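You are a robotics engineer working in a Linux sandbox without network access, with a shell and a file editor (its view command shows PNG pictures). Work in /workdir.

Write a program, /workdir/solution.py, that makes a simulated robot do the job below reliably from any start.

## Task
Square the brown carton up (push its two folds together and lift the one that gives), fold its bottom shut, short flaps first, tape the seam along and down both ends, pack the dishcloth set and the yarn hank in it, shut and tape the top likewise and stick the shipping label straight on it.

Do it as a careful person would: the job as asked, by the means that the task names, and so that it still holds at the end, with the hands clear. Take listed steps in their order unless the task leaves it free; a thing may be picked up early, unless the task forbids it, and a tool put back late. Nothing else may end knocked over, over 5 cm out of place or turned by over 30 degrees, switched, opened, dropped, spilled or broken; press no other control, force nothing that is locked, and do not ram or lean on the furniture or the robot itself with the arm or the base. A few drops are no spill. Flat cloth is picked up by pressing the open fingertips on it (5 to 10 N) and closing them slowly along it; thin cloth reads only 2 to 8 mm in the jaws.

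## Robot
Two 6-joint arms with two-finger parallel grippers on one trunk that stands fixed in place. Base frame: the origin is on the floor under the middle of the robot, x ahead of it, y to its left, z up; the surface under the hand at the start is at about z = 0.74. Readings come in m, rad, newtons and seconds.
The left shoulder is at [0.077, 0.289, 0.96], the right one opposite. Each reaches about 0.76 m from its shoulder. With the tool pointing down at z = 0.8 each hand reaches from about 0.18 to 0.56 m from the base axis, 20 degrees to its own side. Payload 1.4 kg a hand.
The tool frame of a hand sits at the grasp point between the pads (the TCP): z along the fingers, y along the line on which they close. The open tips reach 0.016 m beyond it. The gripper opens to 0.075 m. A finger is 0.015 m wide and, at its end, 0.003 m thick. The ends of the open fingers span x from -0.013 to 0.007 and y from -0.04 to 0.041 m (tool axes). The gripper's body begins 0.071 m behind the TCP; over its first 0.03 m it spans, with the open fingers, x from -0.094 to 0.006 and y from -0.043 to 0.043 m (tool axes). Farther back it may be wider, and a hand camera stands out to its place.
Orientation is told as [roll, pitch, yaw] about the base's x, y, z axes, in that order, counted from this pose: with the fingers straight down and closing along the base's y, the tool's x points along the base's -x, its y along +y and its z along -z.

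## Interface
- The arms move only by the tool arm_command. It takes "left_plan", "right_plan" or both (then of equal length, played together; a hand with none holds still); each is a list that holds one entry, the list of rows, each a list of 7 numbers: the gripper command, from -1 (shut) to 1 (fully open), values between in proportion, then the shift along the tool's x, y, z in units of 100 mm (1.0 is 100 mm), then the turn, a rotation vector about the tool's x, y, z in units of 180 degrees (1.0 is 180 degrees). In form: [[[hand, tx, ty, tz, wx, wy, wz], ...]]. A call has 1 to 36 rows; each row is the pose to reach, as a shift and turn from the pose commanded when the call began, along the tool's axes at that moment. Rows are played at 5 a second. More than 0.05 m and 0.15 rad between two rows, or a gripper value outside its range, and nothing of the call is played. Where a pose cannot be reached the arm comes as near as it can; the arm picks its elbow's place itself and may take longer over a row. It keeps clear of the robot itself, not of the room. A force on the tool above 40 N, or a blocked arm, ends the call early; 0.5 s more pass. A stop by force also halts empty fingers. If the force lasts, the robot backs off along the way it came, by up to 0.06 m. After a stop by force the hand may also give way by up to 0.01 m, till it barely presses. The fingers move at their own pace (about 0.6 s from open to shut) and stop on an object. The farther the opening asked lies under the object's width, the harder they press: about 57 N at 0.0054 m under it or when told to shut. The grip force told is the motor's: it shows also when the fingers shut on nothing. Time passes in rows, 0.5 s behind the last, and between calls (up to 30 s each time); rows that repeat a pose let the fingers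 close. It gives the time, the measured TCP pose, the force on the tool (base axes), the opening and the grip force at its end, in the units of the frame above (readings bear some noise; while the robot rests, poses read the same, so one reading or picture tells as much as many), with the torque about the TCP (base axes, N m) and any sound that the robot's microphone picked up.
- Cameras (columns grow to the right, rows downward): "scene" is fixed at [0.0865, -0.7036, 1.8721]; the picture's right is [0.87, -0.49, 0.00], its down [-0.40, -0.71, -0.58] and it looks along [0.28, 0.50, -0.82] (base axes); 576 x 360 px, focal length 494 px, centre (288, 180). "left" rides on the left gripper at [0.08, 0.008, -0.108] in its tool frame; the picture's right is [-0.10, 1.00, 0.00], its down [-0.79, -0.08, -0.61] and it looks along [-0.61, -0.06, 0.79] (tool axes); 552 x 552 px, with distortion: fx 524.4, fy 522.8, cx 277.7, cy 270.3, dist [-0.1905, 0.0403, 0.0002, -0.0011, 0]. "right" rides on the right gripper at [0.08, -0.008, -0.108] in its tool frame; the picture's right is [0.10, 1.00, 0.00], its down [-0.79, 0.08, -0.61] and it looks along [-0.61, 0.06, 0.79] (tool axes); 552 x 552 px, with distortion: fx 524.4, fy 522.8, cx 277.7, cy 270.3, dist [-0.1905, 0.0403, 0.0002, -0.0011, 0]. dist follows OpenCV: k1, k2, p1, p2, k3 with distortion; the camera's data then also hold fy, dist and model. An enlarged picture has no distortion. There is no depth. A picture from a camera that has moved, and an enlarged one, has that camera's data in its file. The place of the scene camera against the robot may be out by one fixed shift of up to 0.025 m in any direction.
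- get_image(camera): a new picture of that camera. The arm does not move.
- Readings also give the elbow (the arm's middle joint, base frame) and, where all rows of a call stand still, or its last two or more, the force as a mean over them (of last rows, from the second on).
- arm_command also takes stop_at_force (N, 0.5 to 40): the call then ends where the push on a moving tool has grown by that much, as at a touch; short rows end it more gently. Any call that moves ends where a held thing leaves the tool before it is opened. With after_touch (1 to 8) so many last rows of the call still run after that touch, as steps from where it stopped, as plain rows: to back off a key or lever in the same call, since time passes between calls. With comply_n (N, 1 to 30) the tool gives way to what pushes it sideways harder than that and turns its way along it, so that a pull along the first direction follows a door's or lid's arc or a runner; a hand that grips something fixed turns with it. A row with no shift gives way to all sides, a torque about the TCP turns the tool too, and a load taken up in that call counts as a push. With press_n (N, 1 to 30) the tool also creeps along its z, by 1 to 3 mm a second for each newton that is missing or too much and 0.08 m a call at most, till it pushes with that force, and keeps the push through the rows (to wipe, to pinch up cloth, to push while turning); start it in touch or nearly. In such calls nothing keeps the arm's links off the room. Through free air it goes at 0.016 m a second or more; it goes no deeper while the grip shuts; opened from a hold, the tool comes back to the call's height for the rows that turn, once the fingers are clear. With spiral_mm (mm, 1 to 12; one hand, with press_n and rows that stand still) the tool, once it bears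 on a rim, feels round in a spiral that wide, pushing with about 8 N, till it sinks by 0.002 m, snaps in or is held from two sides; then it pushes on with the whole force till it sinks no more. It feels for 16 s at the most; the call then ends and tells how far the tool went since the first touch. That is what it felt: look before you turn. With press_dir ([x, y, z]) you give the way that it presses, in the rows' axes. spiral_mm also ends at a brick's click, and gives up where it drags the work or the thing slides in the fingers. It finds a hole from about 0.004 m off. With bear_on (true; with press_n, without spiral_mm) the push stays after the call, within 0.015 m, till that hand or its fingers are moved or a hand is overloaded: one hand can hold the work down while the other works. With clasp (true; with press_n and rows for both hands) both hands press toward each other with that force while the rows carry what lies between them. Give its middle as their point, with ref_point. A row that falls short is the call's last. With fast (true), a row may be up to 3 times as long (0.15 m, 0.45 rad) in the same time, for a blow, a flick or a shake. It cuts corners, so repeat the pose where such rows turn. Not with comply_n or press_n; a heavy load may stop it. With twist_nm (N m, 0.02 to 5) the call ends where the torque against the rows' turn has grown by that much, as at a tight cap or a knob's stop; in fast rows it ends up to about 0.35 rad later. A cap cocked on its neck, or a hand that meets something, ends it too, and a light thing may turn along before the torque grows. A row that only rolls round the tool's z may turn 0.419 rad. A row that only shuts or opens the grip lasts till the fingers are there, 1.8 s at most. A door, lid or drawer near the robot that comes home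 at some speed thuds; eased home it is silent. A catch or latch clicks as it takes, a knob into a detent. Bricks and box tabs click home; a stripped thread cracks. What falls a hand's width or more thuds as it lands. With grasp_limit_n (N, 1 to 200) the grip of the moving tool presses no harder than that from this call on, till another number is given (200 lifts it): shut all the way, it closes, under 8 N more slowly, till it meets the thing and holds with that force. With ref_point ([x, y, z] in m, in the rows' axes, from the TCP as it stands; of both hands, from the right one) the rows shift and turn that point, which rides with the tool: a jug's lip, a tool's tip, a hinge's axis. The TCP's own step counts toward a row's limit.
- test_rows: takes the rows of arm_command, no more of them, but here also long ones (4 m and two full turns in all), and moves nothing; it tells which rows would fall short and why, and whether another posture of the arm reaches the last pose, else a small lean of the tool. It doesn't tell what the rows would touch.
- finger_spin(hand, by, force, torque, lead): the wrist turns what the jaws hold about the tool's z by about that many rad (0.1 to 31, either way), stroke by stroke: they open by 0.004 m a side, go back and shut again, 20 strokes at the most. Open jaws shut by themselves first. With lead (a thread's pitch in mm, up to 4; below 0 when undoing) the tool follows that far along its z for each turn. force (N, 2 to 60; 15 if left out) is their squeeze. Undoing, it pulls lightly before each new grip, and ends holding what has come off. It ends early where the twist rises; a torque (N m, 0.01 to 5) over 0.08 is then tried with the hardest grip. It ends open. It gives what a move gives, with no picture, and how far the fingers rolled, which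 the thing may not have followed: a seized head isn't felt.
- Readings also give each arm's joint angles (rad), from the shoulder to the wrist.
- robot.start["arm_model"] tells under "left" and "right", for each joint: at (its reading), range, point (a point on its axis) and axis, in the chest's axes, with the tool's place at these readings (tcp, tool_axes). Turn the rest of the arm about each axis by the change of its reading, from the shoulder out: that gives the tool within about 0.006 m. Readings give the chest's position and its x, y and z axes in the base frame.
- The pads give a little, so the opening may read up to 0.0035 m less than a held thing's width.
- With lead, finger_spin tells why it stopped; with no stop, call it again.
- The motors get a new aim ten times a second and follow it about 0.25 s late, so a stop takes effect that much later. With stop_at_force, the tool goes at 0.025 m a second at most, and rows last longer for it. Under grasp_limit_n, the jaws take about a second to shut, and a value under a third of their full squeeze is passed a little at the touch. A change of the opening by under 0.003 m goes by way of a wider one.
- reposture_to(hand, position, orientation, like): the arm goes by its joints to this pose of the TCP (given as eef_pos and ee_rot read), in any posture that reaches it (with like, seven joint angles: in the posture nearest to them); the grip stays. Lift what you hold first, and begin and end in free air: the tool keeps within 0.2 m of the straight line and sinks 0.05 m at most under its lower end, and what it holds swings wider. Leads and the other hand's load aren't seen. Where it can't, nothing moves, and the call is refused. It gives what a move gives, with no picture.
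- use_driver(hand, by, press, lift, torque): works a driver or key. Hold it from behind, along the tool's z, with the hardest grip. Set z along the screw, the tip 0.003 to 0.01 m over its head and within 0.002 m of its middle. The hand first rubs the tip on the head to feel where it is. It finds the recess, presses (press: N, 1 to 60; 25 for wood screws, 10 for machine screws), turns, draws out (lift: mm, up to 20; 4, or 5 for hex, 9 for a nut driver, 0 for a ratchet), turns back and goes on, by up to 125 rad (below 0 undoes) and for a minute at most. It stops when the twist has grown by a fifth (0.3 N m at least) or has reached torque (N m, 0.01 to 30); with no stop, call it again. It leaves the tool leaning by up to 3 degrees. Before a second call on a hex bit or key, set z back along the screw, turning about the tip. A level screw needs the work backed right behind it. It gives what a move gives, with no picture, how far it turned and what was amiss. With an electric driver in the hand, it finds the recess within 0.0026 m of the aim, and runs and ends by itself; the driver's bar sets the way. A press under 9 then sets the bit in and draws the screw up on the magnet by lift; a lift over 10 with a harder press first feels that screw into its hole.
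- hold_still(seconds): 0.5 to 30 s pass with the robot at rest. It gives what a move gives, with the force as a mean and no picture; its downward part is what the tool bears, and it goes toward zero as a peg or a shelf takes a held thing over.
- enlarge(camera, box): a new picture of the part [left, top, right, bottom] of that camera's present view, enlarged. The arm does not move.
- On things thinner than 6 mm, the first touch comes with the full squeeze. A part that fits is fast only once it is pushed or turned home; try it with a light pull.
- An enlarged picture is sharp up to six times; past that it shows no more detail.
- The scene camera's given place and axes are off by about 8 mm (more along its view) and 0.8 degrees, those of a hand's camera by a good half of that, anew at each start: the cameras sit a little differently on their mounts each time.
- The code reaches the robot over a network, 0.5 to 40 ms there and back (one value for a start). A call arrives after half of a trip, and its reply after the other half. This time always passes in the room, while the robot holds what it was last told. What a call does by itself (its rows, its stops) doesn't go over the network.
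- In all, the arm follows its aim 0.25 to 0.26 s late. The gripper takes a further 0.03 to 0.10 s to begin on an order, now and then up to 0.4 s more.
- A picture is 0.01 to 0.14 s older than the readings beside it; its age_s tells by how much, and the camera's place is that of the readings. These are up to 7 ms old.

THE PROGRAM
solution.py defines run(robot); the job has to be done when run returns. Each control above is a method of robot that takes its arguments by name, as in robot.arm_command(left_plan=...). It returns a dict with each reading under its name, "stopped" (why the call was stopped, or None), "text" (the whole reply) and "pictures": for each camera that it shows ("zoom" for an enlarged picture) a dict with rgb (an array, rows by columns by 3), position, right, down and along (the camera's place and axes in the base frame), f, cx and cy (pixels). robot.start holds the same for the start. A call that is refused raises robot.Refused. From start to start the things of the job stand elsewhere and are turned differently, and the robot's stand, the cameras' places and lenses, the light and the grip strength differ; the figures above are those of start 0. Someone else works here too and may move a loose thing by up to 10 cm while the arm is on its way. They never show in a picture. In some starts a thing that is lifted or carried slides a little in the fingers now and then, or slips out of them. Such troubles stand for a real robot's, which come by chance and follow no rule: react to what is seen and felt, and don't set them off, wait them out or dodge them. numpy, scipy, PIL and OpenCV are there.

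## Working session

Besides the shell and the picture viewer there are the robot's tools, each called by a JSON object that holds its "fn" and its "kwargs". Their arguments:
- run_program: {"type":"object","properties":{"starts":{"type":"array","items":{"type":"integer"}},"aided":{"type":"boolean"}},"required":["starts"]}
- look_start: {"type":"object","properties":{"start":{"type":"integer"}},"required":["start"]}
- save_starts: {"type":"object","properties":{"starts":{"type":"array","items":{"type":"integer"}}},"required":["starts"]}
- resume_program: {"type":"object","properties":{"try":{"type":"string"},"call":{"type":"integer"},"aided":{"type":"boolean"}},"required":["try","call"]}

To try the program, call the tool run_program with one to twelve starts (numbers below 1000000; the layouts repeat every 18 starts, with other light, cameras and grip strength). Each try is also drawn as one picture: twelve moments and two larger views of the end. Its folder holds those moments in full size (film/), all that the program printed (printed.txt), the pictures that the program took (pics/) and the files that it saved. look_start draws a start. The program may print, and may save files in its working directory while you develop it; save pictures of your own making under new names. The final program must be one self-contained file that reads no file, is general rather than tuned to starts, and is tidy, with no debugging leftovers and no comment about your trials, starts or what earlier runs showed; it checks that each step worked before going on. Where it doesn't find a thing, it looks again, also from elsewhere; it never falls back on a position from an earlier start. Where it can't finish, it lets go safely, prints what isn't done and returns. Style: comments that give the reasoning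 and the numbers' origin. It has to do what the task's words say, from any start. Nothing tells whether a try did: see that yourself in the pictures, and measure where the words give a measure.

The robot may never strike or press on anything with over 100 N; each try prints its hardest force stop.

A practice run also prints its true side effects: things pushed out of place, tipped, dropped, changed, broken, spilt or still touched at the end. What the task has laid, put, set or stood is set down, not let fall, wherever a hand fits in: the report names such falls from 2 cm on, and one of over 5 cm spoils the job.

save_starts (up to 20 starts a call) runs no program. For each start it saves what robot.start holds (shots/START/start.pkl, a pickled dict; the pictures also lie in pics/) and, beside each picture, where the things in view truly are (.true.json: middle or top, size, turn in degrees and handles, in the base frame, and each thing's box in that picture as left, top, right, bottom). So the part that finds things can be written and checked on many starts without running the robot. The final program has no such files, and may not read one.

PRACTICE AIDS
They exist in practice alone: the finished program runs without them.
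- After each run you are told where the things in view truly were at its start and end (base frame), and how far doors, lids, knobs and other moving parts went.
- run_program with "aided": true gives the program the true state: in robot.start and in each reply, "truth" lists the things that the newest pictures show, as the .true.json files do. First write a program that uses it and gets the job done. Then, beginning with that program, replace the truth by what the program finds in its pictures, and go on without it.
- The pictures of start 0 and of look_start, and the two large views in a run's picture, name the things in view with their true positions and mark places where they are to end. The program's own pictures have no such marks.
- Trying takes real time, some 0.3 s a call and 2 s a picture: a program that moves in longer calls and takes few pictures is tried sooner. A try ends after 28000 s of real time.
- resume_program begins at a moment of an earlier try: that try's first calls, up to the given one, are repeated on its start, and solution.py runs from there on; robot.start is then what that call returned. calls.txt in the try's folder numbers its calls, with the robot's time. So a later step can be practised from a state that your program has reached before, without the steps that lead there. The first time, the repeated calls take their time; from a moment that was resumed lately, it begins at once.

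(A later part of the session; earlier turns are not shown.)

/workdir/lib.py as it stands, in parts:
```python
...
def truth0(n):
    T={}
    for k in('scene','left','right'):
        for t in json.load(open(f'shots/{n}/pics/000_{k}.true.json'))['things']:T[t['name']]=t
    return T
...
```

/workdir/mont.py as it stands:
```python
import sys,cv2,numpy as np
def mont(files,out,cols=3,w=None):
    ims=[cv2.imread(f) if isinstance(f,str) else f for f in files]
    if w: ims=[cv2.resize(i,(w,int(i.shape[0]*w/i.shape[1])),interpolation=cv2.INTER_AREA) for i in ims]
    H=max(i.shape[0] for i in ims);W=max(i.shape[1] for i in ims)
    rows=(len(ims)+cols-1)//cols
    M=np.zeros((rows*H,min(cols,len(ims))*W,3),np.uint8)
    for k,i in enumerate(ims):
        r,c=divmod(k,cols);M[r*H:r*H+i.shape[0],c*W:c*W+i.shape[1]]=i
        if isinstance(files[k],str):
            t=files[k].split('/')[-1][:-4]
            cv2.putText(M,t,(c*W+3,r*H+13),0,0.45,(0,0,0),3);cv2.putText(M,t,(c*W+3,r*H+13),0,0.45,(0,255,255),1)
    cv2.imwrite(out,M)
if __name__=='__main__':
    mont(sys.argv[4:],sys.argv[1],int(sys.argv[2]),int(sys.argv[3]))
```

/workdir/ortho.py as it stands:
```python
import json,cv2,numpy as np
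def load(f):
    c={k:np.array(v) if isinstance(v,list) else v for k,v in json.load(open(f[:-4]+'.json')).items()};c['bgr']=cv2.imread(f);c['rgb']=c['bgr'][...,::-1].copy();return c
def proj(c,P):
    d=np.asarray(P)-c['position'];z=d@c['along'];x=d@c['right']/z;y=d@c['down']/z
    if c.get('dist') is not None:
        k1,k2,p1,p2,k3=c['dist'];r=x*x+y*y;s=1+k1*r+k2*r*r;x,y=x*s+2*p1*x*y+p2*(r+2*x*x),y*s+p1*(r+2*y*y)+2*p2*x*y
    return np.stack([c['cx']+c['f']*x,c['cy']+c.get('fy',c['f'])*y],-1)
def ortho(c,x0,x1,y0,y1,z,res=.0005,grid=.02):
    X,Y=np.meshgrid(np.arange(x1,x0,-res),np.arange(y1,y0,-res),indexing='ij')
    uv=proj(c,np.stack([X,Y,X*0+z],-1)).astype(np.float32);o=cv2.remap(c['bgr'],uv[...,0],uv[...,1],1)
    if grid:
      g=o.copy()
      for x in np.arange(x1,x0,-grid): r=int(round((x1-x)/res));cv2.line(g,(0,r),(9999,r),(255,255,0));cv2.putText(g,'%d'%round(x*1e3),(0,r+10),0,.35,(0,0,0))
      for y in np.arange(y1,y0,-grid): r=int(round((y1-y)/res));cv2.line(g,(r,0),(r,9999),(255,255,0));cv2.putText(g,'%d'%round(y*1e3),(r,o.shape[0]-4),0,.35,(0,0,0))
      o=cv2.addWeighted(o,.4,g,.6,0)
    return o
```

```bash
cd /workdir && cat src/8_*.py src/9_*.py dev.py
```

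```text
# --------------------------------------------------------------- tape and label

def gun_way(skew=0, roll=0):
    """Down to the handle next to the roll, where the gun's weight has the least
    lever, and tilted so that the wrist stays above the robot's beam while taping.
    A wrist that cannot turn far enough takes it askew, and a hand that is close
    to the beam leans away from that; the jaws then set the gun straight."""
    line = at(0.036, 0, 0.029) @ rx(roll)
    return [line @ tool_at(0, 0, z - 0.008, spin=180 + skew) @ ry(13) for z in (HOVER, 0)]


GUN_HOLD = gun_way()[-1]
GUN_GRASP = Grasp([(abs(skew) / 12 + abs(roll) / 30, gun_way(skew, roll))
                   for skew, roll in product(range(0, -25, -4), range(-15, 16, 5))],
                  0.05, (0.017, 0.029), FULL_GRIP)
GUN_LOAD = Load(
    place_balls(inverse(GUN_HOLD), [
        (-0.048, 0, 0.029, 0.017), (-0.015, 0, 0.029, 0.017), (*ROLL, ROLL_RADIUS),
        (0.2, -0.02, 0.029, 0.03), (*ROLLER[:2], 0.012, 0.014), (*ROLLER[:2], 0.046, 0.014)]),
    4.5, *apply(inverse(GUN_HOLD), [(0.096, 0.015, 0.025), ROLLER]))
TAPING_YAW = 57  # with the seam along the robot's y, the arms would cross
DOWN_THE_END = 0.062  # the leaflet shows the tape half way down the end walls
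ON_WALL = END + ROLLER_RADIUS


class Taping:
    """Runs the gun from the right end wall over the seam to the left one,
    while the left hand holds first the flaps and then the carton."""

    def __init__(self, arms, bench, handling):
        self.arms, self.bench, self.handling = arms, bench, handling

    def take_gun(self):
        arms = self.arms
        self.handling.take(GUN, GUN_GRASP)
        arms.load[RIGHT] = GUN_LOAD
        inhand(RIGHT, GUN, GUN_HOLD)  # dev
        arms.move({RIGHT: raised(arms.aim[RIGHT], HOVER)}, speed=0.06)

    def put_gun_back(self):
        """Lay it where it was, as nearly as the wrist turns and the beam allows."""
        def poses(skew, ahead):
            pose = at(ahead) @ self.bench.place[GUN] @ at(0.09) @ rz(skew) @ at(-0.09) @ GUN_HOLD
            return [raised(pose, HOVER), pose]

        arms, options = self.arms, product(range(0, -25, -2), (0, 0.012, 0.024))
        above, down = poses(*arms.choose(RIGHT, options, poses, GUN_GRASP.opening, ("table",),
                                         lambda skew, ahead: abs(skew) / 12 + 20 * ahead))
        arms.travel(RIGHT, above)
        inhand(RIGHT, GUN, GUN_HOLD)  # dev
        arms.move({RIGHT: down}, {RIGHT: (0, 0, -2)}, speed=0.05)
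        self.handling.release(RIGHT, GUN_GRASP.opening)
        arms.move({RIGHT: above})
        self.bench.note(GUN, down @ inverse(GUN_HOLD))

    @staticmethod
    def rolling(top, y, z, tilt=0):
        """The hand's pose with the roller at a place and the gun hanging above
        it, its handle tilted ahead."""
        return top @ at(0, y, z) @ rx(-tilt) @ rz(180) @ ry(90) @ inverse(at(*ROLLER)) @ GUN_HOLD

    @staticmethod
    def on_seam(top, rise=0.0):
        return top @ from_end(LEFT, 0, 0.07, rise, 38, camera=-1)

    @staticmethod
    def beside_seam(top, rise=0.0):
        return top @ from_end(LEFT, 0.056, 0.02, rise, 20, -25, camera=-1)

    def hold_shut(self, top):
        """Press both long flaps down. The fingers close as the points under
        them near each other, and end just outside the tape's width."""
        arms = self.arms
        arms.travel(LEFT, self.on_seam(top, 0.08), WIDE)
        self.bench.confirm_carton()
        for rise, force, opening in ((0.035, 2, WIDE), (0.015, 12, 0.064), (0, 16, 0.054)):
            arms.move({LEFT: self.on_seam(top, rise)}, {LEFT: (0, 0, -force)},
                      {LEFT: opening}, speed=0.04)
            dbg('hold', arms.tips(LEFT, top), true())  # dev
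        if abs(arms.tips(LEFT, top)[2]) > 0.016:
            raise Setback("the flaps did not lie flat")

    def lay(self, top):
        arms, radius = self.arms, ROLLER_RADIUS

        def roll(*stops, dwell=0.0):
            """Each stop is y, z, the tilt, and the push along y and z."""
            arms.move({RIGHT: [self.rolling(top, *stop[:3]) for stop in stops]},
                      {RIGHT: [along(top, 0, *stop[3:]) for stop in stops]},
                      speed=0.035, dwell=dwell)
            self.bench.zoom(top[:3, 3], .4); dbg('roll', stops[-1], apply(inverse(top) @ arms.pose(RIGHT), GUN_LOAD.contact), top[:3, :3].T @ arms.reply['right_force'])  # dev

        arms.travel(RIGHT, self.rolling(top, -ON_WALL - 0.03, -DOWN_THE_END))
        inhand(RIGHT, GUN, GUN_HOLD)  # dev
        roll((-ON_WALL, -DOWN_THE_END, 0, 0, 0), (-ON_WALL, -DOWN_THE_END, 0, 5, 0), dwell=0.6)
        # The push is stored in the soft arm, so it has to be gone before an edge.
        roll((-ON_WALL, -0.012, 0, 5, 0), (-ON_WALL, -0.004, 0, 0, 0),
             (-ON_WALL, radius + 0.006, 0, 0, 0), (-END + 0.012, radius + 0.006, 0, 0, 0))
        roll((-END + 0.012, radius, 0, 0, -8), (-0.04, radius, 0, 0, -8))
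        arms.move(push={LEFT: 0.0})
        arms.move({LEFT: [self.on_seam(top, 0.03), self.beside_seam(top, 0.03)]}, jaws={LEFT: 0})
        arms.move({LEFT: self.beside_seam(top)}, {LEFT: (0, 0, -14)}, speed=0.05)
        roll((0.02, radius, 15, 0, -8), (END - 0.035, radius, 52, 0, -8))
        roll((END - 0.008, radius, 52, 0, -5), (END, radius, 52, 0, -2),
             (ON_WALL, 0, 52, 0, 0), (ON_WALL, -0.024, 52, 0, 0))
        roll((ON_WALL, -0.024, 52, -5, 0), (ON_WALL, -DOWN_THE_END, 52, -5, -1))
        # Tilted back to 40 degrees or less, the gun sets its blade on the tape.
        roll((ON_WALL + 0.004, -DOWN_THE_END, 30, -4, 0))
        roll((ON_WALL + 0.004, -DOWN_THE_END, 35, 0, 0), (ON_WALL + 0.025, -0.05, 40, 0, 0),
             (ON_WALL + 0.025, 0.02, 42, 0, 0), (ON_WALL, 0.06, 25, 0, 0))
        arms.move(push={LEFT: 0.0})
        arms.move({LEFT: self.beside_seam(top, 0.06)})


def label_hold(spin, lean=62):
    """One finger over and one under the edge that stands out of the feeder."""
    return tool_at(-LABEL_LONG + 0.001, 0, 0.002, lean=lean, spin=spin)


class Labelling:
    def __init__(self, arms, bench, handling):
        self.arms, self.bench, self.handling = arms, bench, handling

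    def stick(self, top):
        """As the leaflet shows it: lengthwise, on one half of the top."""
        arms, bench, place = self.arms, self.bench, top @ at(-0.026) @ rz(90)

        def pressing(y, rise=0.0):
            return top @ from_end(LEFT, -0.026, y, rise, 25, camera=-1)

        def in_feeder(spin, x=0.0, rise=0.0):
            return bench.place[LABEL] @ at(x, 0, LABEL_HIGH + rise) @ label_hold(spin)

        def laying(spin, x=0.0, rise=0.0):
            return place @ at(x, 0, rise) @ label_hold(spin, 58)

        spin, = arms.choose(RIGHT, [(90,), (-90,)], lambda spin: [
            in_feeder(spin, -0.035), in_feeder(spin), laying(spin, 0, 0.018), laying(spin, -0.09, 0.05)],
            0.03, (LABEL, FLAT, "arm"))
        way = [at(x, 0, LABEL_HIGH + z) @ label_hold(spin)
               for x, z in ((-0.035, 0.06), (-0.035, 0), (0, 0))]
        self.handling.take(LABEL, Grasp([(0, way)], 0.03, (-1, 0.004), FULL_GRIP))
        bench.note(LABEL, bench.place[LABEL])  # the feeder stays
        arms.move({RIGHT: in_feeder(spin, -0.02, 0.07)}, speed=0.05)
        bench.look(RIGHT); bench.zoom(bench.place[LABEL][:3, 3] + (0, 0, .07), .3); dbg('peeled', true(LABEL))  # dev
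        arms.load[RIGHT] = Load([(0, 0, 0.065, 0.05)])
        arms.travel(RIGHT, laying(spin, 0, 0.1))
        arms.load[RIGHT] = Load()
        snap('held', bench.look(RIGHT)); bench.zoom(top[:3, 3], .3); dbg('over', true(LABEL), arms.pose(RIGHT)[:3, 3])  # dev
        arms.travel(LEFT, pressing(0.1, 0.09), 0.04)
        arms.move({RIGHT: laying(spin, 0, 0.018)}, speed=0.03)
        bench.look(RIGHT); bench.zoom(top[:3, 3], .3); dbg('laid', true(LABEL))  # dev
        arms.move({LEFT: [pressing(0.03, 0.03), pressing(0.03)]},
                  {LEFT: [(0, 0, 0), (0, 0, -6)]}, speed=0.05, dwell=0.6)
        self.handling.release(RIGHT, 0.015)
        arms.move({RIGHT: [laying(spin, -0.045, 0.033), laying(spin, -0.09, 0.05)]}, speed=0.04)
        bench.look(RIGHT); bench.zoom(top[:3, 3], .3); dbg('left', true(LABEL))  # dev
        for y in (0.0, -0.04, 0.04):
            arms.move({LEFT: [arms.aim[LEFT], raised(arms.aim[LEFT], 0.025), pressing(y, 0.025)]})
            arms.move({LEFT: pressing(y)}, {LEFT: (0, 0, -8)}, speed=0.05, dwell=0.6)
        arms.move({LEFT: [arms.aim[LEFT], raised(arms.aim[LEFT], 0.06)]})


# ------------------------------------------------------------------- the job

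def lack(distance, wanted):
    return max(wanted - distance, 0)


class Job:
    def __init__(self, robot):
        self.arms = arms = Arms(robot)
        self.bench = bench = Bench(robot, arms)
        self.handling = Handling(arms, bench)
        self.carton = Carton(arms, bench)
        self.taping = Taping(arms, bench, self.handling)
        self.labelling = Labelling(arms, bench, self.handling)
        self.spot = self.open_spot = self.flat_spot = None
        self.needed = []  # the room that the carton and the left hand need
        self.wall_angle = 0

    def steps(self):
        def shutting(face, height):
            return [(f"folding the {face}'s short flaps", partial(self.fold_short_flaps, height)),
                    (f"folding the {face}'s long flaps", partial(self.fold_long_flaps, height)),
                    ("turning the carton for the gun", partial(self.turn, height, TAPING_YAW)),
                    (f"taping the {face}", partial(self.tape, height)),
                    ("turning the carton back", partial(self.turn, height, 0))]

        return [
            ("finding the things", self.plan),
            ("laying the flat carton ready", self.lay_ready),
            ("squaring the carton up", self.square_up),
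            ("turning it bottom up", partial(self.tumble, HINGE, TUBE, standing(BOTTOM_UP))),
            *shutting("bottom", BOTTOM_UP),
            ("laying it on its side", partial(self.tumble, TUBE, HINGE, lying_shut())),
            ("turning it top up", partial(self.tumble, HINGE, TOP_UP / 2, standing(TOP_UP))),
            ("packing the dishcloth set", partial(self.pack, CLOTHS, -1)),
            ("packing the yarn hank", partial(self.pack, YARN, 1)),
            *shutting("top", TOP_UP),
            ("sticking the label on", self.label)]

    def attempt(self, step, tries=3):
        """Do a step; after a setback, draw back, look, and do it again."""
        try:
            step()
        except Setback as setback:
            print("Setback:", setback)
            dbg('SETBACK', where_of(setback), setback, true())  # dev
            if tries == 1:
                raise
            self.let_go()
            if self.spot is not None:
                self.bench.see_carton()
            self.attempt(step, tries - 1)

    def let_go(self):
        """Take the hands off the work and lay down what they hold."""
        for hand in (RIGHT, LEFT):
            self.arms.back_off(hand)
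        if self.arms.load[RIGHT] is GUN_LOAD:
            self.taping.put_gun_back()
        if self.handling.held:
            self.handling.set_down(self.needed)

    def _air(self, points, names=(GUN, LABEL, "leaflet")):
        return min(block.distance(points).min()
                   for name in names for block in self.arms.room[name])

    def _choose_spot(self):
        """Where the carton is to be shut and taped: as near as the table, the
        gun, the feeder and the leaflet allow to (0.42, -0.02), where both
        arms have the most to spare in their joints."""
        def cost(spot):
            point = spot[:3, 3]
            x, y, _ = point
            crowding = (lack(self._air(point, [GUN]), 0.16) + lack(self._air(point, [LABEL]), 0.2)
                        + lack(self._air(point, ["leaflet"]), 0.2)
                        + lack(x - self.bench.near_edge, 0.115))
            return 5 * crowding + np.hypot(x - 0.42, y + 0.02)
        spots = [on_table(x, y, np.degrees(np.arctan2(y, x))) for x, y in product(
            np.arange(0.36, 0.52, 0.01), np.arange(-0.12, 0.13, 0.01))]
        self.spot = min(spots, key=cost)
        # To reach into it from above, the left arm needs it a little nearer.
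        x, y = max(self.spot[0, 3] - 0.02, 0.395), max(self.spot[1, 3], 0.05)
        self.open_spot = on_table(x, y, 70 * y)  # this turn spares both wrists alike

    def _choose_flat_spot(self):
        """Where the flat carton is to be opened: near the spot, with room for
        the right hand beside it."""
        outline = corners(np.r_[-TUBE:TUBE:7j], np.r_[FOLD:END:7j], (0,))

        def cost(frame):
            hand = self.carton.at_right_fold(frame, 10, 0, 0.02)
            gap = self.arms.gaps(RIGHT, joints_of(RIGHT, hand)[0], 0,
                                 (FLAT, CLOTHS, YARN, "table", "arm")).min()
            crowding = (lack(self._air(apply(frame, outline)), 0.025) + lack(gap, 0.02)
                        + lack(frame[0, 3] - self.bench.near_edge, 0.1))
            return 8 * crowding + apart(frame, at(y=0.08) @ self.spot)
        self.flat_spot = min((on_table(x, y) for x, y in product(
            np.arange(0.34, 0.53, 0.015), np.arange(-0.05, 0.25, 0.015))), key=cost)

    def plan(self):
        self.bench.survey()
        self._choose_spot()
        self._choose_flat_spot()
        dbg('spots', xy(self.spot), xy(self.open_spot), xy(self.flat_spot))  # dev

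    def make_room(self, flat_spot):
        """Move the items out of the way of the carton and the left hand."""
        self.needed = [Block(self.spot, (-0.14, -0.14, 0), (0.14, 0.14, 0.1)),
                       Block(self.open_spot, (-TUBE, -END, 0), (TUBE, 0.16, 0.1)),
                       Block(flat_spot, (-TUBE, FOLD, 0), (TUBE, 0.19, 0.1)),
                       Block(flat_spot, (-0.02, 0, 0), (0.1, 0.28, 0.1))]
        for name in (CLOTHS, YARN, CLOTHS):  # the first may have waited for the second's place
            points = self.arms.room[name][0].points(7)
            if min(block.distance(points).min() for block in self.needed) < 0.005:
                self.handling.take_item(name, ANY_GRASP)
                self.handling.set_down(self.needed)

    def lay_ready(self):
        self.make_room(self.flat_spot)
        for _ in range(6):
            self.bench.locate(FLAT)
            frame = self.bench.carton
            if apart(frame, self.flat_spot) < 0.02 and abs(yaw_of(frame)) < 6:
                return
            self.carton.slide(self.flat_spot)
        raise Setback("the flat carton did not slide")

    def square_up(self):
        for _ in range(6):
            if self.wall_angle < 6:
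                self.lay_ready()
            self.make_room(self.bench.carton)
            if self.wall_angle < 20:
                self.carton.push_folds_together()
            else:
                self.carton.fold_over(self.wall_angle)
            self.wall_angle, = self.bench.see_carton(tube, (30 if self.wall_angle < 20 else 88,))
            if 78 < self.wall_angle < 102:
                return
        raise Setback("the carton did not stay square")

    def tumble(self, height, new_height, shape):
        self.carton.carry(self.open_spot, height, new_height)
        self.bench.note_carton(self.open_spot, shape)
        self.bench.see_carton()

    def bring(self, goal, height):
        """Carry the standing carton to a frame, unless it is there."""
        for _ in range(3):
            off = inverse(goal) @ self.bench.carton
            if apart(off, at()) < 0.018 and abs(yaw_of(off)) < 5:
                break
            self.carton.carry(goal, height - 0.04)
            self.bench.note_carton(goal, self.bench.shape)
            self.bench.see_carton()

    def turn(self, height, yaw):
        self.bring(self.spot @ rz(yaw), height)

    def fold_short_flaps(self, height):
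        self.bring(self.open_spot, height)
        self.carton.fold_short_flaps(height)
        self.bench.see_carton(partial(standing, height, 68))

    def fold_long_flaps(self, height):
        self.bring(self.open_spot, height)
        self.carton.fold_long_flaps(height)
        self.bench.see_carton(partial(standing, height, 87, 52, 52))

    def tape(self, height):
        top = self.bench.carton @ at(z=height)
        self.taping.hold_shut(top)
        self.bench.note_carton(self.bench.carton, standing(height, 90, 90, 90))
        self.taping.take_gun()
        self.taping.lay(top)
        self.taping.put_gun_back()
        self.bench.see_carton()

    def pack(self, name, side):
        if not self.handling.within_reach(name, UPRIGHT_GRASP):
            self.handling.take_item(name, ANY_GRASP)
            self.handling.set_down([])
        self.bring(self.open_spot, TOP_UP)
        self.handling.pack(name, side)
        self.bench.see_carton()

    def label(self):
        self.labelling.stick(self.bench.carton @ at(z=TOP_UP))
        self.bench.see_carton()


def run(robot):
    job = Job(robot)
    steps = job.steps()
    try:
        while steps:
            job.attempt(steps[0][1])
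            del steps[0]
        print("The carton is packed, taped and labelled.")
    except (Setback, robot.Refused):
        print("Not done:", "; ".join(what for what, _ in steps))
        with suppress(Setback, robot.Refused):
            job.let_go()




# ======================= dev harness (not part of the solution) ==============
import pickle, builtins, traceback, time, base64, zlib, io
np.set_printoptions(precision=3, suppress=True, linewidth=200)
_out = open('out.txt', 'w')
class Spy:
    def __init__(s, robot, n):
        s.r, s.n, s.start, s.Refused, s.truth, s.log, s.t = robot, n, robot.start, robot.Refused, {}, [], 0
        s.note('start', robot.start)
    def note(s, name, r):
        for t in r.get('truth') or []: s.truth[t['name'].replace('brown carton ', '')] = gauged(dict(t, n=s.n))
        s.t = r.get('t', s.t)
        s.log.append((s.n, name, where(), {k: v for k, v in r.items() if k not in ('pictures', 'arm_model')}))
        for k, v in r.items():
            if 'out of reach' in k or (k in ('stopped', 'heard') and v): dbg('!!', where(), k[:22], str(v)[:130])
    def __getattr__(s, name):
        def call(**k):
            s.n += 1
            try: r = getattr(s.r, name)(**k)
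            except s.Refused as e: dbg('REFUSED', name, where(), e); raise
            s.note(name, r); return r
        return call
JOB = None
def gauged(t):
    G = getattr(JOB, 'gauge', None)
    if G is not None:
        if 'centre' in t: t['centre'] = apply(G, t['centre']).round(3).tolist()
        if 'handles' in t: t['handles'] = apply(G, t['handles']).round(3).tolist()
        if t.get('yaw') is not None: t['yaw'] = round(float(t['yaw'] + yaw_of(G)), 1)
    return t
def find_gauge(job):
    P = [(t['handles'][0][:2] if 'handles' in t else t['centre'][:2], f[:2, 3]) for n, f in job.bench.place.items() if (t := SPY.truth.get({GUN: 'red tape gun', LABEL: 'shipping label', FLAT: 'brown carton'}.get(n, n)))]
    if len(P) < 2: return
    a, b = (np.array(P) @ (1, 1j)).T; w = np.vdot(a - a.mean(), b - b.mean()); w /= abs(w); s = b.mean() - w * a.mean(); job.gauge = at(s.real, s.imag) @ rz(np.degrees(np.angle(w)))
    dbg('gauge', np.round(1000 * (b.mean() - a.mean())), np.degrees(np.angle(w)), 'res', (1000 * (b - w * a - s)).round())
    for t in SPY.truth.values(): gauged(t)
def where():
    return '>'.join(f'{f.name}:{f.lineno}' for f in traceback.extract_stack() if f.filename == traceback.extract_stack()[-1].filename and f.lineno < DEV0 and f.name not in ('_play', 'move', '_command'))[-70:]
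SPY = None
def where_of(e): return '>'.join(f'{f.name}:{f.lineno}' for f in traceback.extract_tb(e.__traceback__) if f.lineno < DEV0 and f.name not in ('_play', 'move', '_run', 'attempt'))
def inhand(hand, name, hold):
    v = JOB.bench.look(hand); t = true(name); F = JOB.arms.pose(hand) @ inverse(hold)
    if not hasattr(v, 'rgb'): return
    T = SPY.truth.get({'tape gun': 'red tape gun'}.get(name, name))
    dbg('inhand', name, JOB.arms.opening(hand), *([(1000 * apply(inverse(F), p)).round() for p in [T['centre']] + T.get('handles', [])] + [t[-1]] if T else []))
    snap('inhand', v, *[(F, l[1]) for l in THINGS[name].looks], extra=(name,))
def dbg(*a): builtins.print(f'[{SPY.n if SPY else 0}]', *[round(x, 4) if isinstance(x, (float, np.floating)) else x for x in a], file=_out, flush=True)
def xy(f): return None if f is None else (round(float(f[0, 3]), 3), round(float(f[1, 3]), 3), round(float(yaw_of(f)), 1))
def true(name='carton'):
    T = SPY.truth
    if name == 'carton':
        c = T.get('brown carton', {}); now = lambda k: round(T[k]['now']) if T.get(k, {}).get('n') == SPY.n else '-'
        m = [T[k]['centre'] for k in ('left wall', 'right wall') if T.get(k, {}).get('n') == SPY.n]
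        mid = None if len(m) < 2 else (*np.mean(m, 0).round(3).tolist(), round(float(np.degrees(np.arctan2(m[1][0] - m[0][0], m[0][1] - m[1][1]))), 1))
        ws = [w for w in (now('left wall'), now('right wall')) if w != '-'] or ['-']
        return ('T ' + (f"mid{mid} " if mid else '') + (f"fw{c['centre']}{c['yaw']:.0f} t{c.get('tilt')} " if c.get('n') == SPY.n else '') + f"wall {ws[0]} " + ' '.join(e[0] + str([now(f'{k} {e} flap') for k in ('left', 'right', 'front', 'back')]).replace("'", '') for e in ('bottom', 'top'))).replace(', ', ',').replace('(0.', '(.').replace('[0.', '[.').replace(',0.', ',.')
    t = T.get({'tape gun': 'red tape gun', 'label': 'shipping label'}.get(name, name))
    return t and ('T', t['handles'][0] if 'handles' in t else t['centre'], t['yaw'], t['tilt'], '' if t['n'] == SPY.n else 'old')
def snap(tag, view, *overlays, extra=None):
    im = view.rgb[..., ::-1].copy()
    for frame, shape in overlays:
        for p in shape: cv2.polylines(im, [cv2.convexHull(np.int32(np.clip(view.pixels(apply(frame, p)), -9999, 9999)))], True, (0, 255, 255), 1)
    cv2.imwrite(f'dbg_{SPY.n:03d}_{tag}.jpg', im)
    pickle.dump(dict(args=view.args, open=view.open > 0, extra=extra, truth=SPY.truth, n=SPY.n, reply=[l[3] for l in SPY.log if 'left_eef_pos' in l[3]][-1], frames=[o[0] for o in overlays]), open(f'dbg_{SPY.n:03d}_{tag}.pkl', 'wb'))
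def _patch(cls, name):
    def deco(f):
        old = getattr(cls, name); setattr(cls, name, lambda s, *a, **k: f(old, s, *a, **k))
    return deco
@_patch(View, '__init__')
def _(old, s, p, *a):
    old(s, p, *a); s.rgb = p['rgb'].copy(); s.args = (p, np.copy(a[0]), a[1])
    if 'dist' in p:
        K = np.diag([p['f'], p['fy'], 1.]); K[:2, 2] = s.centre; s.rgb = cv2.undistort(s.rgb, K, np.array(p['dist'], float))
@_patch(View, 'settle')
def _(old, s, name, *a):
    f = old(s, name, *a); dbg('find', name, 'hand' if s.size[0] > 400 else 'scene', xy(f), str(true(name))[:75])
    snap('find_' + name[:4], s, *([(f, l[1]) for l in THINGS[name].looks] if f is not None else []), extra=(name, *a)); return f
_warned = set()
@_patch(Arms, '_command')
def _(old, s, hand, pose, push):
    q, m = s.solve(hand, pose)
    if m < -.03 and (SPY.n // 10, where(), hand) not in _warned: _warned.add((SPY.n // 10, where(), hand)); dbg('WARN reach', where(), hand, q.round(2), m)
    return old(s, hand, pose, push)
@_patch(Arms, '_route')
def _(old, s, hand, goal, opening):
    t = time.process_time(); r = old(s, hand, goal, opening); g = s.gaps(hand, r, opening)
    names = [n for n, b in s.room.items() for _ in b] + ['arm']; ends = s.gaps(hand, np.array([s.joints(hand), goal]), opening).min(0)
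    bad = np.minimum(ends, .02) - g.min(0)
    if bad.max() > .006 or g.min() < 0: i = g.min(0).argmin(); dbg('WARN route', where(), hand, names[i], g.min(), 'ends', ends[i], len(r), time.process_time() - t)
    return r
@_patch(Arms, 'choose')
def _(old, s, hand, options, poses_of, opening=None, touching=(), *a, **k):
    t = time.process_time(); o = old(s, hand, options, poses_of, opening, touching, *a, **k); q = joints_of(hand, poses_of(*o))[0]; m = s.solve(hand, poses_of(*o))[1]; g = s.gaps(hand, q, opening, touching)
    names = [n for n, b in s.room.items() for _ in b] + ['arm']
    dbg('WARN' if min(m.min() / .3, g.min() / AIR) < .15 else '', 'choose', where().split('>')[-1], hand[0], [round(float(v), 3) if np.ndim(v) == 0 else xy(np.reshape(v, (-1, 4, 4))[-1]) for v in o], 'spare %.2f gap %.3f' % (m.min(), g.min()), names[g.reshape(-1, g.shape[-1]).min(0).argmin()], '%.1fs' % (time.process_time() - t)); return o
@_patch(Arms, '_play')
def _(old, s, commands, **o):
    import re
    w = where()
    if o or not (WATCH and re.search(WATCH[0], w)): return old(s, commands, **o)
    k = int(WATCH[1])
    for i in range(0, len(commands), k):
        try: played = old(s, commands[i:i + k])
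        finally:
            b = JOB.bench
            for cam in WATCH[2:] or ['scene']:
                v = b.zoom(b.carton[:3, 3] + (0, 0, .1), .5) if cam == 'scene' else b.look(cam)
                cv2.imwrite(f'w_{SPY.n:03d}.jpg', v.rgb[..., ::-1])
            dbg('w', w.split('>')[-1], *[f"{h[0]}{(1000 * s.tips(h, b.carton)).round().astype(int)}{np.round(s.reply[h + '_force']).astype(int)}".replace('  ', ' ').replace('  ', ' ') for h in SIDE], true())
        if s.reply['stopped'] or played < k: return i + played
    return len(commands)
class _P(pickle.Pickler):
    def persistent_id(s, o): return 'robot' if o is SPY else o.__name__ if isinstance(o, type) and globals().get(o.__name__) is o else None
class _U(pickle.Unpickler):
    def persistent_load(s, k): return SPY if k == 'robot' else globals()[k]
def run(robot):
    global SPY, JOB
    if STATE:
        n, first, blob = pickle.loads(zlib.decompress(base64.b64decode(STATE))); SPY = Spy(robot, n)
        job = _U(io.BytesIO(blob)).load(); job.arms.reply = robot.start
    else: SPY = Spy(robot, 0); first = 0; job = Job(SPY)
    JOB = job
    try:
        for i, (what, step) in enumerate(job.steps()):
            if i < first: continue
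            if i > first:
                SPY.hold_still(seconds=.5); f = io.BytesIO(); sc = job.bench.scene; keep = sc.__dict__; rp = job.arms.reply
                sc.__dict__ = {k: v for k, v in keep.items() if k != 'args' and np.size(v) < 99}; job.arms.reply = None; _P(f).dump(job); sc.__dict__ = keep; job.arms.reply = rp
                open(f'ck{i}', 'wb').write(base64.b64encode(zlib.compress(pickle.dumps((SPY.n, i, f.getvalue())))))
            dbg('== STEP', i, what, 't', SPY.t, 'cpu %.0f' % time.process_time())
            if i > LAST: break
            job.attempt(step)
            if i == 0: find_gauge(job)
        dbg('== DONE t', SPY.t, true())
    except Exception as e: dbg('== FAILED', repr(e), true(), '' if isinstance(e, Setback) else traceback.format_exc()[-900:])
    finally: pickle.dump(SPY.log, open('log.pkl', 'wb'))
```

```bash
cd /workdir && cat dry2.py dry_patch.py dry_extra.py pr.sh lib.py build.py; ls runs/063_start14 | head -30
```

```text
"""dry2.py ck [last] : run the program from a checkpoint with ideal arms and no vision; prints choices and tight spots"""
import sys,os,glob
ck=os.path.abspath(sys.argv[1]);last=int(sys.argv[2]) if len(sys.argv)>2 else 99
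src=''.join(open(f).read() for f in sorted(glob.glob('/workdir/src/[0-9]_*.py')))
for kv in os.environ.get('SUB','').split(';;'):
    if kv: a,b=kv.split('=>');assert a in src,a;src=src.replace(a,b)
src+=f"DEV0={src.count(chr(10))+1};LAST={last};WATCH=[];STATE={open(ck).read()!r}\n"+open('/workdir/dev.py').read()
d=f'/tmp/dry/{os.getpid()}';os.makedirs(d,exist_ok=True);os.chdir(d)
G={};exec(compile(src,'sol','exec'),G)
exec(open('/workdir/dry_patch.py').read(),G)
print(open('out.txt').read())
class Fake:
    class Refused(Exception): pass
    start={'stopped':None,'text':'',**{h+k:[0,0,0] for h in SIDE for k in('_force','_moment')}}
    def __getattr__(s,n):
        def f(**k):
            rows=max([len(v[0]) for kk,v in k.items() if kk.endswith('_plan')]+[0]);return dict(s.start,t=SPY.t+rows/5+.5)
        return f
Arms.pose=lambda s,h:s.aim[h];Arms._anchor=lambda s,h:None
def _op(s,h):
    w=where()
    return .022 if 'take_gun' in w or s.load[h].weight>4 else .003 if h==RIGHT else .052
Arms.opening=_op
WORST={}
@_patch(Arms,'_command')
def _(old,s,hand,pose,push):
    r=old(s,hand,pose,push);names=[n for n,b in s.room.items() for _ in b]+['arm']
    w=where().split('>');w=[x for x in w if x.split(':')[0] not in('<dictcomp>','<listcomp>','<lambda>')]
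    g=s.gaps(hand,s.joints(hand),None,(FLAT,'table',CLOTHS,YARN,GUN,LABEL) if any('take' in x for x in w) else (FLAT,'table'));m=s.solve(hand,pose)[1]
    if not any('travel' in x for x in w[-1:]) and FLAT in names: g[names.index(FLAT)]=1
    k=(SPY.step,'>'.join(w[-2:]),hand);e=WORST.setdefault(k,[9,None,9,None])
    if m<e[0]: e[:2]=m,s.joints(hand).round(2)
    if g.min()<e[2]: e[2:]=g.min(),names[g.argmin()]
    return r
_dbg=dbg
def dbg(*a):
    if a[0]=='== STEP': SPY.step=a[1]
    if a[0] in('WARN','','WARN route','spots','shift') or str(a[0]).startswith('=='): _dbg(*a)
true=lambda *a:'T wall 00'
snap=lambda *a,**k:None
class FV:
    def find(s,name,*a): return JOB.bench.place[name]
FV.settle=FV.find
Bench.look=Bench.zoom=lambda s,*a,**k:FV()
Bench.confirm_carton=lambda s:None
Bench.find_again=Bench.locate=lambda s,*a,**k:None
def _see(s,shape_of=None,angles=(),hands=SIDE):
    shape_of=shape_of or s.shape.copy
    s.carton_view(hands);s.note_carton(s.carton,shape_of(*angles));return angles
Bench.see_carton=_see
exec(open('/workdir/dry_extra.py').read()) if __import__('os').path.exists('/workdir/dry_extra.py') else 0
run(Fake())
for k,e in WORST.items():
    if e[0]<.05 or e[2]<.008: _dbg('TIGHT',*k,'spare %.2f'%e[0],e[1] if e[0]<.05 else '','gap %.3f'%e[2],e[3])
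FV.centre_on=lambda s,f,n:f
FV.judge=lambda s,*a:(1,0)
FV.colour=lambda s,*a:0
inhand=lambda *a:None
Bench.carton_view=lambda s,hands=SIDE:s.stand_back(s.arms.room[FLAT][0].points(4),hands)
_steps=Job.steps
def _st(s):
    if not hasattr(s.arms,'idle'): s.arms.idle=set()
    if getattr(s,'flat_spot',None) is None: s._choose_spot();s._choose_flat_spot();dbg('spots',xy(s.spot),xy(s.open_spot),xy(s.flat_spot))
    return _steps(s)
Job.steps=_st
#!/bin/bash
# pr.sh [grep regex] [width]: out.txt of all starts of the latest run (RUN=prefix to choose)
P=${RUN:-$(ls runs | sort -V | tail -1 | cut -d_ -f1)}
for d in $(ls -d runs/${P}* | sort -V); do echo "#### $d"; grep -E "${1:-.}" $d/out.txt | cut -c1-${2:-190}; done
"""dev: import the program's parts"""
import glob,json,pickle,os,sys
os.chdir('/workdir')
exec(''.join(open(f).read() for f in sorted(glob.glob('src/[0-9]_*.py'))))
from ortho import load
from mont import mont
np.set_printoptions(precision=3,suppress=True,linewidth=200)
def view(f,off=0,tint=None):
    p=load(f);v=View(p,np.zeros(3)+off,tint);v.bgr=p['bgr']
    if 'dist' in p:
        K=np.diag([p['f'],p['fy'],1.]);K[:2,2]=v.centre;v.bgr=cv2.undistort(v.bgr,K,p['dist'])
    return v
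def draw(v,frame,shape,col=(0,255,255)):
    for p in shape: cv2.polylines(v.bgr,[cv2.convexHull(np.int32(np.clip(v.pixels(apply(frame,p)),-9999,9999)))],True,col,1)
def xy(f): return None if f is None else (round(float(f[0,3]),3),round(float(f[1,3]),3),round(float(yaw_of(f)),1))
def truth0(n):
    T={}
    for k in('scene','left','right'):
        for t in json.load(open(f'shots/{n}/pics/000_{k}.true.json'))['things']:T[t['name']]=t
    return T
def true_frame(T,thing):
    k={'carton':'brown carton','tape gun':'red tape gun','label':'shipping label'}.get(thing.name,thing.name)
    if k not in T: return None
    t=T[k]
    if thing.name=='tape gun': return on_table(*t['handles'][0][:2],t['yaw'])
    return on_table(*t['centre'][:2],t['yaw']+(90 if thing.name in('carton','label') else 0))
def pview(f):
    d=pickle.load(open(f,'rb'));p=d['args'][0];v=View(*d['args']);v.open=np.float32(d['open']);v.bgr=p['rgb'][...,::-1].copy();v.d=d
    if 'dist' in p:
        K=np.diag([p['f'],p['fy'],1.]);K[:2,2]=v.centre;v.bgr=cv2.undistort(v.bgr,K,np.array(p['dist'],float))
    v.rgb=v.bgr[...,::-1].copy();return v
def dbg(*a,**k): pass
snap=true=dbg
def loadck(f):
    import zlib,base64,io
    class U(pickle.Unpickler):
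        def persistent_load(s,k): return None if k=='robot' else globals()[k]
    n,i,blob=pickle.loads(zlib.decompress(base64.b64decode(open(f).read())));job=U(io.BytesIO(blob)).load()
    L=pickle.load(open(os.path.dirname(f)+'/log.pkl','rb'));job.arms.reply=[r for m,_,_,r in L if m<=n and 'left_eef_pos' in r][-1];job.n=n
    return job
"""build.py final | build.py [last step] [checkpoint file]; lines ending in '# dev' are dropped from the final build"""
import sys,glob,os
src=''.join(open(f).read() for f in sorted(glob.glob('src/[0-9]_*.py')))
if sys.argv[1:]==['final']:
    src=''.join(l for l in src.splitlines(True) if not l.rstrip().endswith('# dev')).rstrip()+'\n'
else:
    last=int(sys.argv[1]) if len(sys.argv)>1 else 99
    src+=f"DEV0={src.count(chr(10))+1};LAST={last};WATCH={os.environ.get('W','').split()};STATE={open(sys.argv[2]).read() if len(sys.argv)>2 else None!r}\n"+open('dev.py').read()+(open(os.environ['X']).read() if 'X' in os.environ else '')
compile(src,'solution.py','exec');open('solution.py','w').write(src)
# static check: undefined globals and unknown attributes
import dis,builtins,types,ast,os,numpy,cv2
def walk(c):
    yield c
    for k in c.co_consts:
        if isinstance(k,types.CodeType): yield from walk(k)
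top=compile(src,'solution.py','exec');ins=[(c,i) for c in walk(top) for i in dis.get_instructions(c)]
G={i.argval for c,i in ins if i.opname in('STORE_NAME','STORE_GLOBAL')}|set(dir(builtins))|{'__annotations__'}
from scipy.spatial.transform import Rotation
from scipy.spatial import cKDTree
A=G|{i.argval for c,i in ins if i.opname=='STORE_ATTR'}|{n.target.id for n in ast.walk(ast.parse(src)) if isinstance(n,ast.AnnAssign)}
for o in (numpy,numpy.ndarray,numpy.linalg,numpy.random,numpy.random.Generator,cv2,dict,list,set,str,Rotation,cKDTree): A|=set(dir(o))
A|=set('arm_command reposture_to get_image enlarge hold_still test_rows Refused x fun detectAndCompute pt knnMatch queryIdx trainIdx dump'.split())
N=src.count('\n',0,src.find('DEV0=')) if 'DEV0=' in src else 1e9
for c,i in ins:
    if c.co_firstlineno<N and i.positions.lineno and i.positions.lineno<N and (i.opname in('LOAD_GLOBAL','LOAD_NAME') and i.argval not in G or i.opname in('LOAD_ATTR','LOAD_METHOD') and i.argval not in A): print('UNKNOWN',i.argval,c.co_name,i.positions.lineno)
cal.pkl
calls.txt
ck1
ck2
ck3
ck4
ck5
ck6
ck7
dbg_003_find_cart.jpg
dbg_003_find_cart.pkl
dbg_006_table.jpg
dbg_006_table.pkl
dbg_088_find_cart.jpg
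dbg_088_find_cart.pkl
dbg_089_find_dish.jpg
dbg_089_find_dish.pkl
dbg_091_find_dish.jpg
dbg_091_find_dish.pkl
dbg_093_find_yarn.jpg
dbg_093_find_yarn.pkl
dbg_094_find_yarn.jpg
dbg_094_find_yarn.pkl
dbg_095_find_tape.jpg
dbg_095_find_tape.pkl
dbg_097_find_tape.jpg
dbg_097_find_tape.pkl
dbg_099_find_labe.jpg
dbg_099_find_labe.pkl
dbg_100_find_labe.jpg
```

```bash
cd /workdir && python3 dry2.py runs/063_start14/ck6 2>&1 | cut -c1-200 | tail -70; grep -E "edge|spots" runs/063_start14/out.txt
```

```text
[226] == STEP 6 turning the carton for the gun t 0 cpu 1
[226]  choose carry:1680 l [30.0, 0.0, -1.0] spare 0.68 gap 0.031 robot 0.3s
[226]  choose carry:1680 r [35.0, 54.0, 1.0] spare 0.24 gap 0.030 robot 0.2s
[236] == STEP 7 taping the bottom t 31.6 cpu 4
[240]  choose _best_way:1347 r [0.167, (0.036, -0.001, 1.2)] spare 0.30 gap 0.008 robot 0.1s
[260]  choose put_gun_back:1844 r [0.0, 0.024] spare 0.32 gap 0.028 robot 0.0s
[266] == STEP 8 turning the carton back t 114.6 cpu 8
[266]  choose carry:1680 l [30.0, 0.0, -1.0] spare 0.73 gap 0.031 robot 0.4s
[266]  choose carry:1680 r [30.0, 42.0, 1.0] spare 0.29 gap 0.031 robot 0.3s
[276] == STEP 9 laying it on its side t 141.8 cpu 10
[276]  choose carry:1680 l [50.0, 57.0, 1.0] spare 0.35 gap 0.033 robot 0.4s
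[276]  choose carry:1680 r [45.0, 57.0, 1.0] spare 0.23 gap 0.019 label 0.3s
[287] == STEP 10 turning it top up t 174.5 cpu 14
[287]  choose carry:1680 l [60.0, 51.0, -1.0] spare 0.17 gap 0.025 table 0.2s
[287] WARN choose carry:1680 r [45.0, 45.0, 1.0] spare 0.09 gap 0.001 label 0.2s
[298] == STEP 11 packing the dishcloth set t 209.8 cpu 17
[298]  choose _best_way:1347 l [0.0, (0.0, 0.0, -0.0)] spare 0.72 gap 0.046 robot 0.0s
[298]  choose _best_way:1347 l [0.0, (0.0, 0.0, -0.0)] spare 0.72 gap 0.046 robot 0.0s
[310] == STEP 12 packing the yarn hank t 239.6 cpu 19
[310]  choose _best_way:1347 l [0.0, (0.0, 0.0, 180.0)] spare 0.57 gap 0.031 robot 0.0s
[310]  choose _best_way:1347 l [0.0, (0.0, 0.0, 180.0)] spare 0.57 gap 0.031 robot 0.0s
[322] == STEP 13 folding the top's short flaps t 267.6 cpu 20
[329] == STEP 14 folding the top's long flaps t 293.5 cpu 21
[329]  choose easiest:1754 r [65.0] spare 0.07 gap 0.028 carton 0.0s
[329] WARN choose easiest:1754 l [-12.0] spare 0.00 gap 0.000 carton 0.0s
[354] == STEP 15 turning the carton for the gun t 352.4 cpu 25
[354]  choose carry:1680 l [25.0, -6.0, -1.0] spare 0.63 gap 0.014 robot 0.2s
[354]  choose carry:1680 r [30.0, 36.0, 1.0] spare 0.22 gap 0.023 label 0.2s
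[354] WARN route attempt:2003>turn:2118>bring:2113>carry:1685>travel:560 left carton -0.0007 ends -0.0007 34 0.9148
[361] WARN route attempt:2003>turn:2118>bring:2115>stand_back:1099>park:575>travel:560 left carton -0.0015 ends -0.0007 18 0.6198
[364] == STEP 16 taping the top t 383.6 cpu 27
[368]  choose _best_way:1347 r [0.0, (0.036, 0.0, -0.0)] spare 0.32 gap 0.028 tape gun 0.1s
[388]  choose put_gun_back:1844 r [0.0, 0.0] spare 0.32 gap 0.028 robot 0.1s
[394] == STEP 17 turning the carton back t 471.6 cpu 32
[394]  choose carry:1680 l [20.0, -18.0, -1.0] spare 0.44 gap 0.031 robot 0.6s
[394]  choose carry:1680 r [20.0, 18.0, 1.0] spare 0.19 gap 0.021 label 0.5s
[404] == STEP 18 sticking the label on t 499.4 cpu 38
[404] WARN choose stick:1934 r [-90.0] spare -0.30 gap -0.008 robot 0.0s
[404] WARN choose _best_way:1347 r [0.0, (-0.056, 0.0, 90.0)] spare -0.30 gap -0.008 robot 0.0s
[408] WARN route attempt:2003>label:2148>stick:1944>travel:560 right label -0.0002 ends -0.0113 30 1.1925
[423] == DONE t 552.5 T wall 00
[423] TIGHT 7 lay:1900>roll:1885 right spare 0.78  gap 0.003 arm
[423] TIGHT 7 lay:1901>roll:1885 right spare 0.67  gap -0.028 robot
[423] TIGHT 7 lay:1903>roll:1885 right spare 0.67  gap -0.028 robot
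[423] TIGHT 7 lay:1905>roll:1885 right spare 0.69  gap -0.022 robot
[423] TIGHT 7 lay:1906>roll:1885 right spare 0.73  gap -0.018 robot
[423] TIGHT 10 tumble:2103>carry:1705 right spare 0.08  gap 0.002 label
[423] TIGHT 14 fold_long_flaps:2127>fold_long_flaps:1774 left spare -0.02 [ 0.58 -0.01  2.01  0.77  1.39  1.95] gap 0.053 robot
[423] TIGHT 14 fold_long_flaps:2127>fold_long_flaps:1775 left spare -0.02 [0.58 0.04 2.13 0.6  1.39 1.95] gap 0.055 robot
[423] TIGHT 14 fold_long_flaps:2127>fold_long_flaps:1780 left spare 0.02 [0.56 0.06 2.11 0.62 1.38 1.95] gap 0.044 robot
[423] TIGHT 16 lay:1900>roll:1885 right spare 0.63  gap 0.003 arm
[423] TIGHT 16 lay:1901>roll:1885 right spare 0.67  gap -0.028 robot
[423] TIGHT 16 lay:1903>roll:1885 right spare 0.52  gap -0.028 robot
[423] TIGHT 16 lay:1905>roll:1885 right spare 0.54  gap -0.022 robot
[423] TIGHT 16 lay:1906>roll:1885 right spare 0.61  gap -0.018 robot
[423] TIGHT 18 stick:1939>take:1377 right spare -0.30 [ 0.2   0.06  2.97 -0.64  2.05  1.85] gap -0.014 robot
[423] TIGHT 18 label:2148>stick:1941 right spare -0.02 [ 0.15 -0.28  3.   -0.54  2.01  1.83] gap -0.002 robot
[423] TIGHT 18 stick:1944>travel:561 right spare 0.06  gap -0.000 label

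[6] edge 0.17 leaflet (0.594, -0.028, 5.7) walls -0.42 0.67
[103] edge 0.177 leaflet (0.595, -0.029, 5.7) walls -0.42 0.67
[103] spots (0.39, -0.02, -2.9) (0.395, 0.05, 3.5) (0.385, 0.085, 0.0)
```

View /workdir/shots/14/pics/000_scene.png

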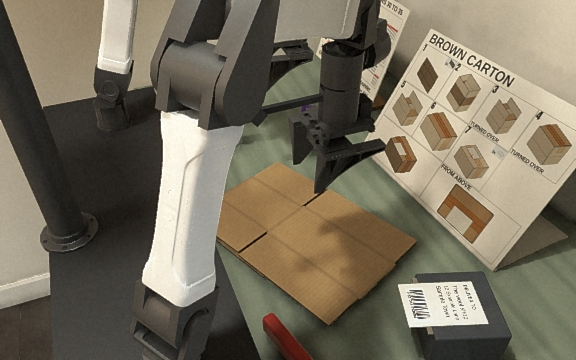

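```bash
cd /workdir && cat > /tmp/a1.py <<'E'
from lib import *
for n in range(18):
    T=truth0(n);g=T.get('red tape gun');l=T.get('shipping label');c=T.get('brown carton')
    print(n,'gun',g and (g['handles'][0][:2],g['yaw']),'label',l and (l['centre'][:2],l['yaw']),'carton',c and (c['centre'][:2],c['yaw']))
E
PYTHONPATH=. python3 /tmp/a1.py; for r in 062 063; do RUN=$r ./pr.sh 'spots|find (tape|labe)' 110 | awk '/####/{print; n=0; next} /find tape/{g=$0} /find labe/{l=$0} /spots/{print g; print l; print}' ; done | cut -c1-100 | paste - - - - | sed 's/\[[0-9]*\]//g; s/find//g; s/runs.//' | sed -E "s/\('T'[^\t]*//g"
```

```text
#### 062_start1	  tape gun scene (0.357, -0.409, -81.2) 	  label scene (0.565, -0.472, 33.3) 	 spots (0.42, -0.02, -2.7) (0.415, 0.055, 0.0)
#### 062_start2	  tape gun scene (0.23, -0.335, -86.9) 	  label scene (0.468, -0.367, 12.1) 	 spots (0.4, -0.02, -2.9) (0.4, 0.055, 0.0)
#### 062_start3	  tape gun scene (0.242, -0.369, -78.7) 	  label scene (0.437, -0.452, 11.7) 	 spots (0.41, -0.02, -2.8) (0.415, 0.055, 0.0)
#### 062_start4	  tape gun scene (0.364, -0.207, -80.6) 	  label scene (0.586, -0.263, 0.1) 	 spots (0.43, -0.0, -0.0) (0.43, 0.145, 0.0)
  tape gun scene (0.364, -0.207, -80.6) 	  label scene (0.586, -0.263, 0.1) 	 spots (0.43, -0.0, -0.0) (0.43, 0.145, 0.0)	  tape gun scene (0.364, -0.207, -80.6) 
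  label scene (0.586, -0.263, 0.1) 	 spots (0.43, -0.0, -0.0) (0.43, 0.145, 0.0)	#### 062_start5	  tape gun scene (0.313, -0.204, -82.7) 
  label scene (0.538, -0.266, -0.2) 	 spots (0.42, -0.02, -2.7) (0.415, 0.145, 0.0)	  tape gun scene (0.313, -0.204, -82.7) 	  label scene (0.538, -0.266, -0.2) 
 spots (0.42, -0.02, -2.7) (0.415, 0.145, 0.0)	  tape gun scene (0.313, -0.204, -82.7) 	  label scene (0.538, -0.266, -0.2) 	 spots (0.42, -0.02, -2.7) (0.415, 0.145, 0.0)
#### 062_start6	  tape gun scene (0.252, -0.327, -80.1) 	  label scene (0.441, -0.372, 8.0) 	 spots (0.42, -0.02, -2.7) (0.415, 0.055, 0.0)
#### 062_start7	  tape gun scene (0.387, -0.265, -89.9) 	  label scene (0.549, -0.343, 16.4) 	 spots (0.42, -0.02, -2.7) (0.445, 0.085, 0.0)
#### 062_start8	  tape gun scene (0.318, -0.434, -86.3) 	  label scene (0.494, -0.442, -13.5) 	 spots (0.4, -0.02, -2.9) (0.4, 0.055, 0.0)
#### 063_start1	  tape gun scene (0.359, -0.417, -81.6) 	  label scene (0.569, -0.479, 33.9) 	 spots (0.42, -0.02, -2.7) (0.4, 0.05, 3.5) (0.415, 0.055, 0.0)
#### 063_start9	  tape gun scene (0.406, -0.229, -90.7) 	  label scene (0.596, -0.259, -25.3) 	 spots (0.42, -0.01, -1.4) (0.4, 0.05, 3.5) (0.46, 0.13, 0.0)
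#### 063_start10	  tape gun scene (0.312, -0.401, -80.8) 	  label scene (0.535, -0.461, 0.5) 	 spots (0.42, -0.02, -2.7) (0.4, 0.05, 3.5) (0.415, 0.055, 0.0)
#### 063_start11	  tape gun scene (0.347, -0.343, -112.6) 	  label scene (0.504, -0.34, -18.8) 	 spots (0.42, -0.02, -2.7) (0.4, 0.05, 3.5) (0.415, 0.055, 0.0)
#### 063_start12	  tape gun scene (0.345, -0.224, -87.8) 	  label scene (0.543, -0.307, 19.0) 	 spots (0.42, -0.01, -1.4) (0.4, 0.05, 3.5) (0.415, 0.13, 0.0)
#### 063_start13	  tape gun scene (0.539, -0.242, -99.2) 	  label scene (0.697, -0.283, -3.9) 	 spots (0.44, -0.02, -2.6) (0.42, 0.05, 3.5) (0.445, 0.115, 0.0)
#### 063_start14	  tape gun scene (0.217, -0.269, -76.8) 	  label scene (0.441, -0.312, -20.2) 	 spots (0.39, -0.02, -2.9) (0.395, 0.05, 3.5) (0.385, 0.085, 0.0)
#### 063_start15	  tape gun hand (0.414, -0.288, -63.5) 	  label scene (0.707, -0.275, -17.9) 	 spots (0.42, -0.02, -2.7) (0.4, 0.05, 3.5) (0.43, 0.07, 0.0)
#### 063_start16	  tape gun hand (0.314, -0.354, -80.3) 	  label scene (0.522, -0.316, -3.8) 	 spots (0.42, -0.02, -2.7) (0.4, 0.05, 3.5) (0.415, 0.07, 0.0)
#### 063_start17	  tape gun scene (0.312, -0.244, -78.7) 	  label scene (0.525, -0.206, -30.7) 	 spots (0.4, 0.02, 2.9) (0.395, 0.05, 3.5) (0.37, 0.13, 0.0)Traceback (most recent call last):
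  File "/tmp/a1.py", line 1, in <module>
    from lib import *
  File "/workdir/lib.py", line 4, in <module>
    exec(''.join(open(f).read() for f in sorted(glob.glob('src/[0-9]_*.py'))))
    ~~~~^^^^^^^^^^^^^^^^^^^^^^^^^^^^^^^^^^^^^^^^^^^^^^^^^^^^^^^^^^^^^^^^^^^^^^
  File "<string>", line 12, in <module>
ModuleNotFoundError: No module named 'cv2'
```

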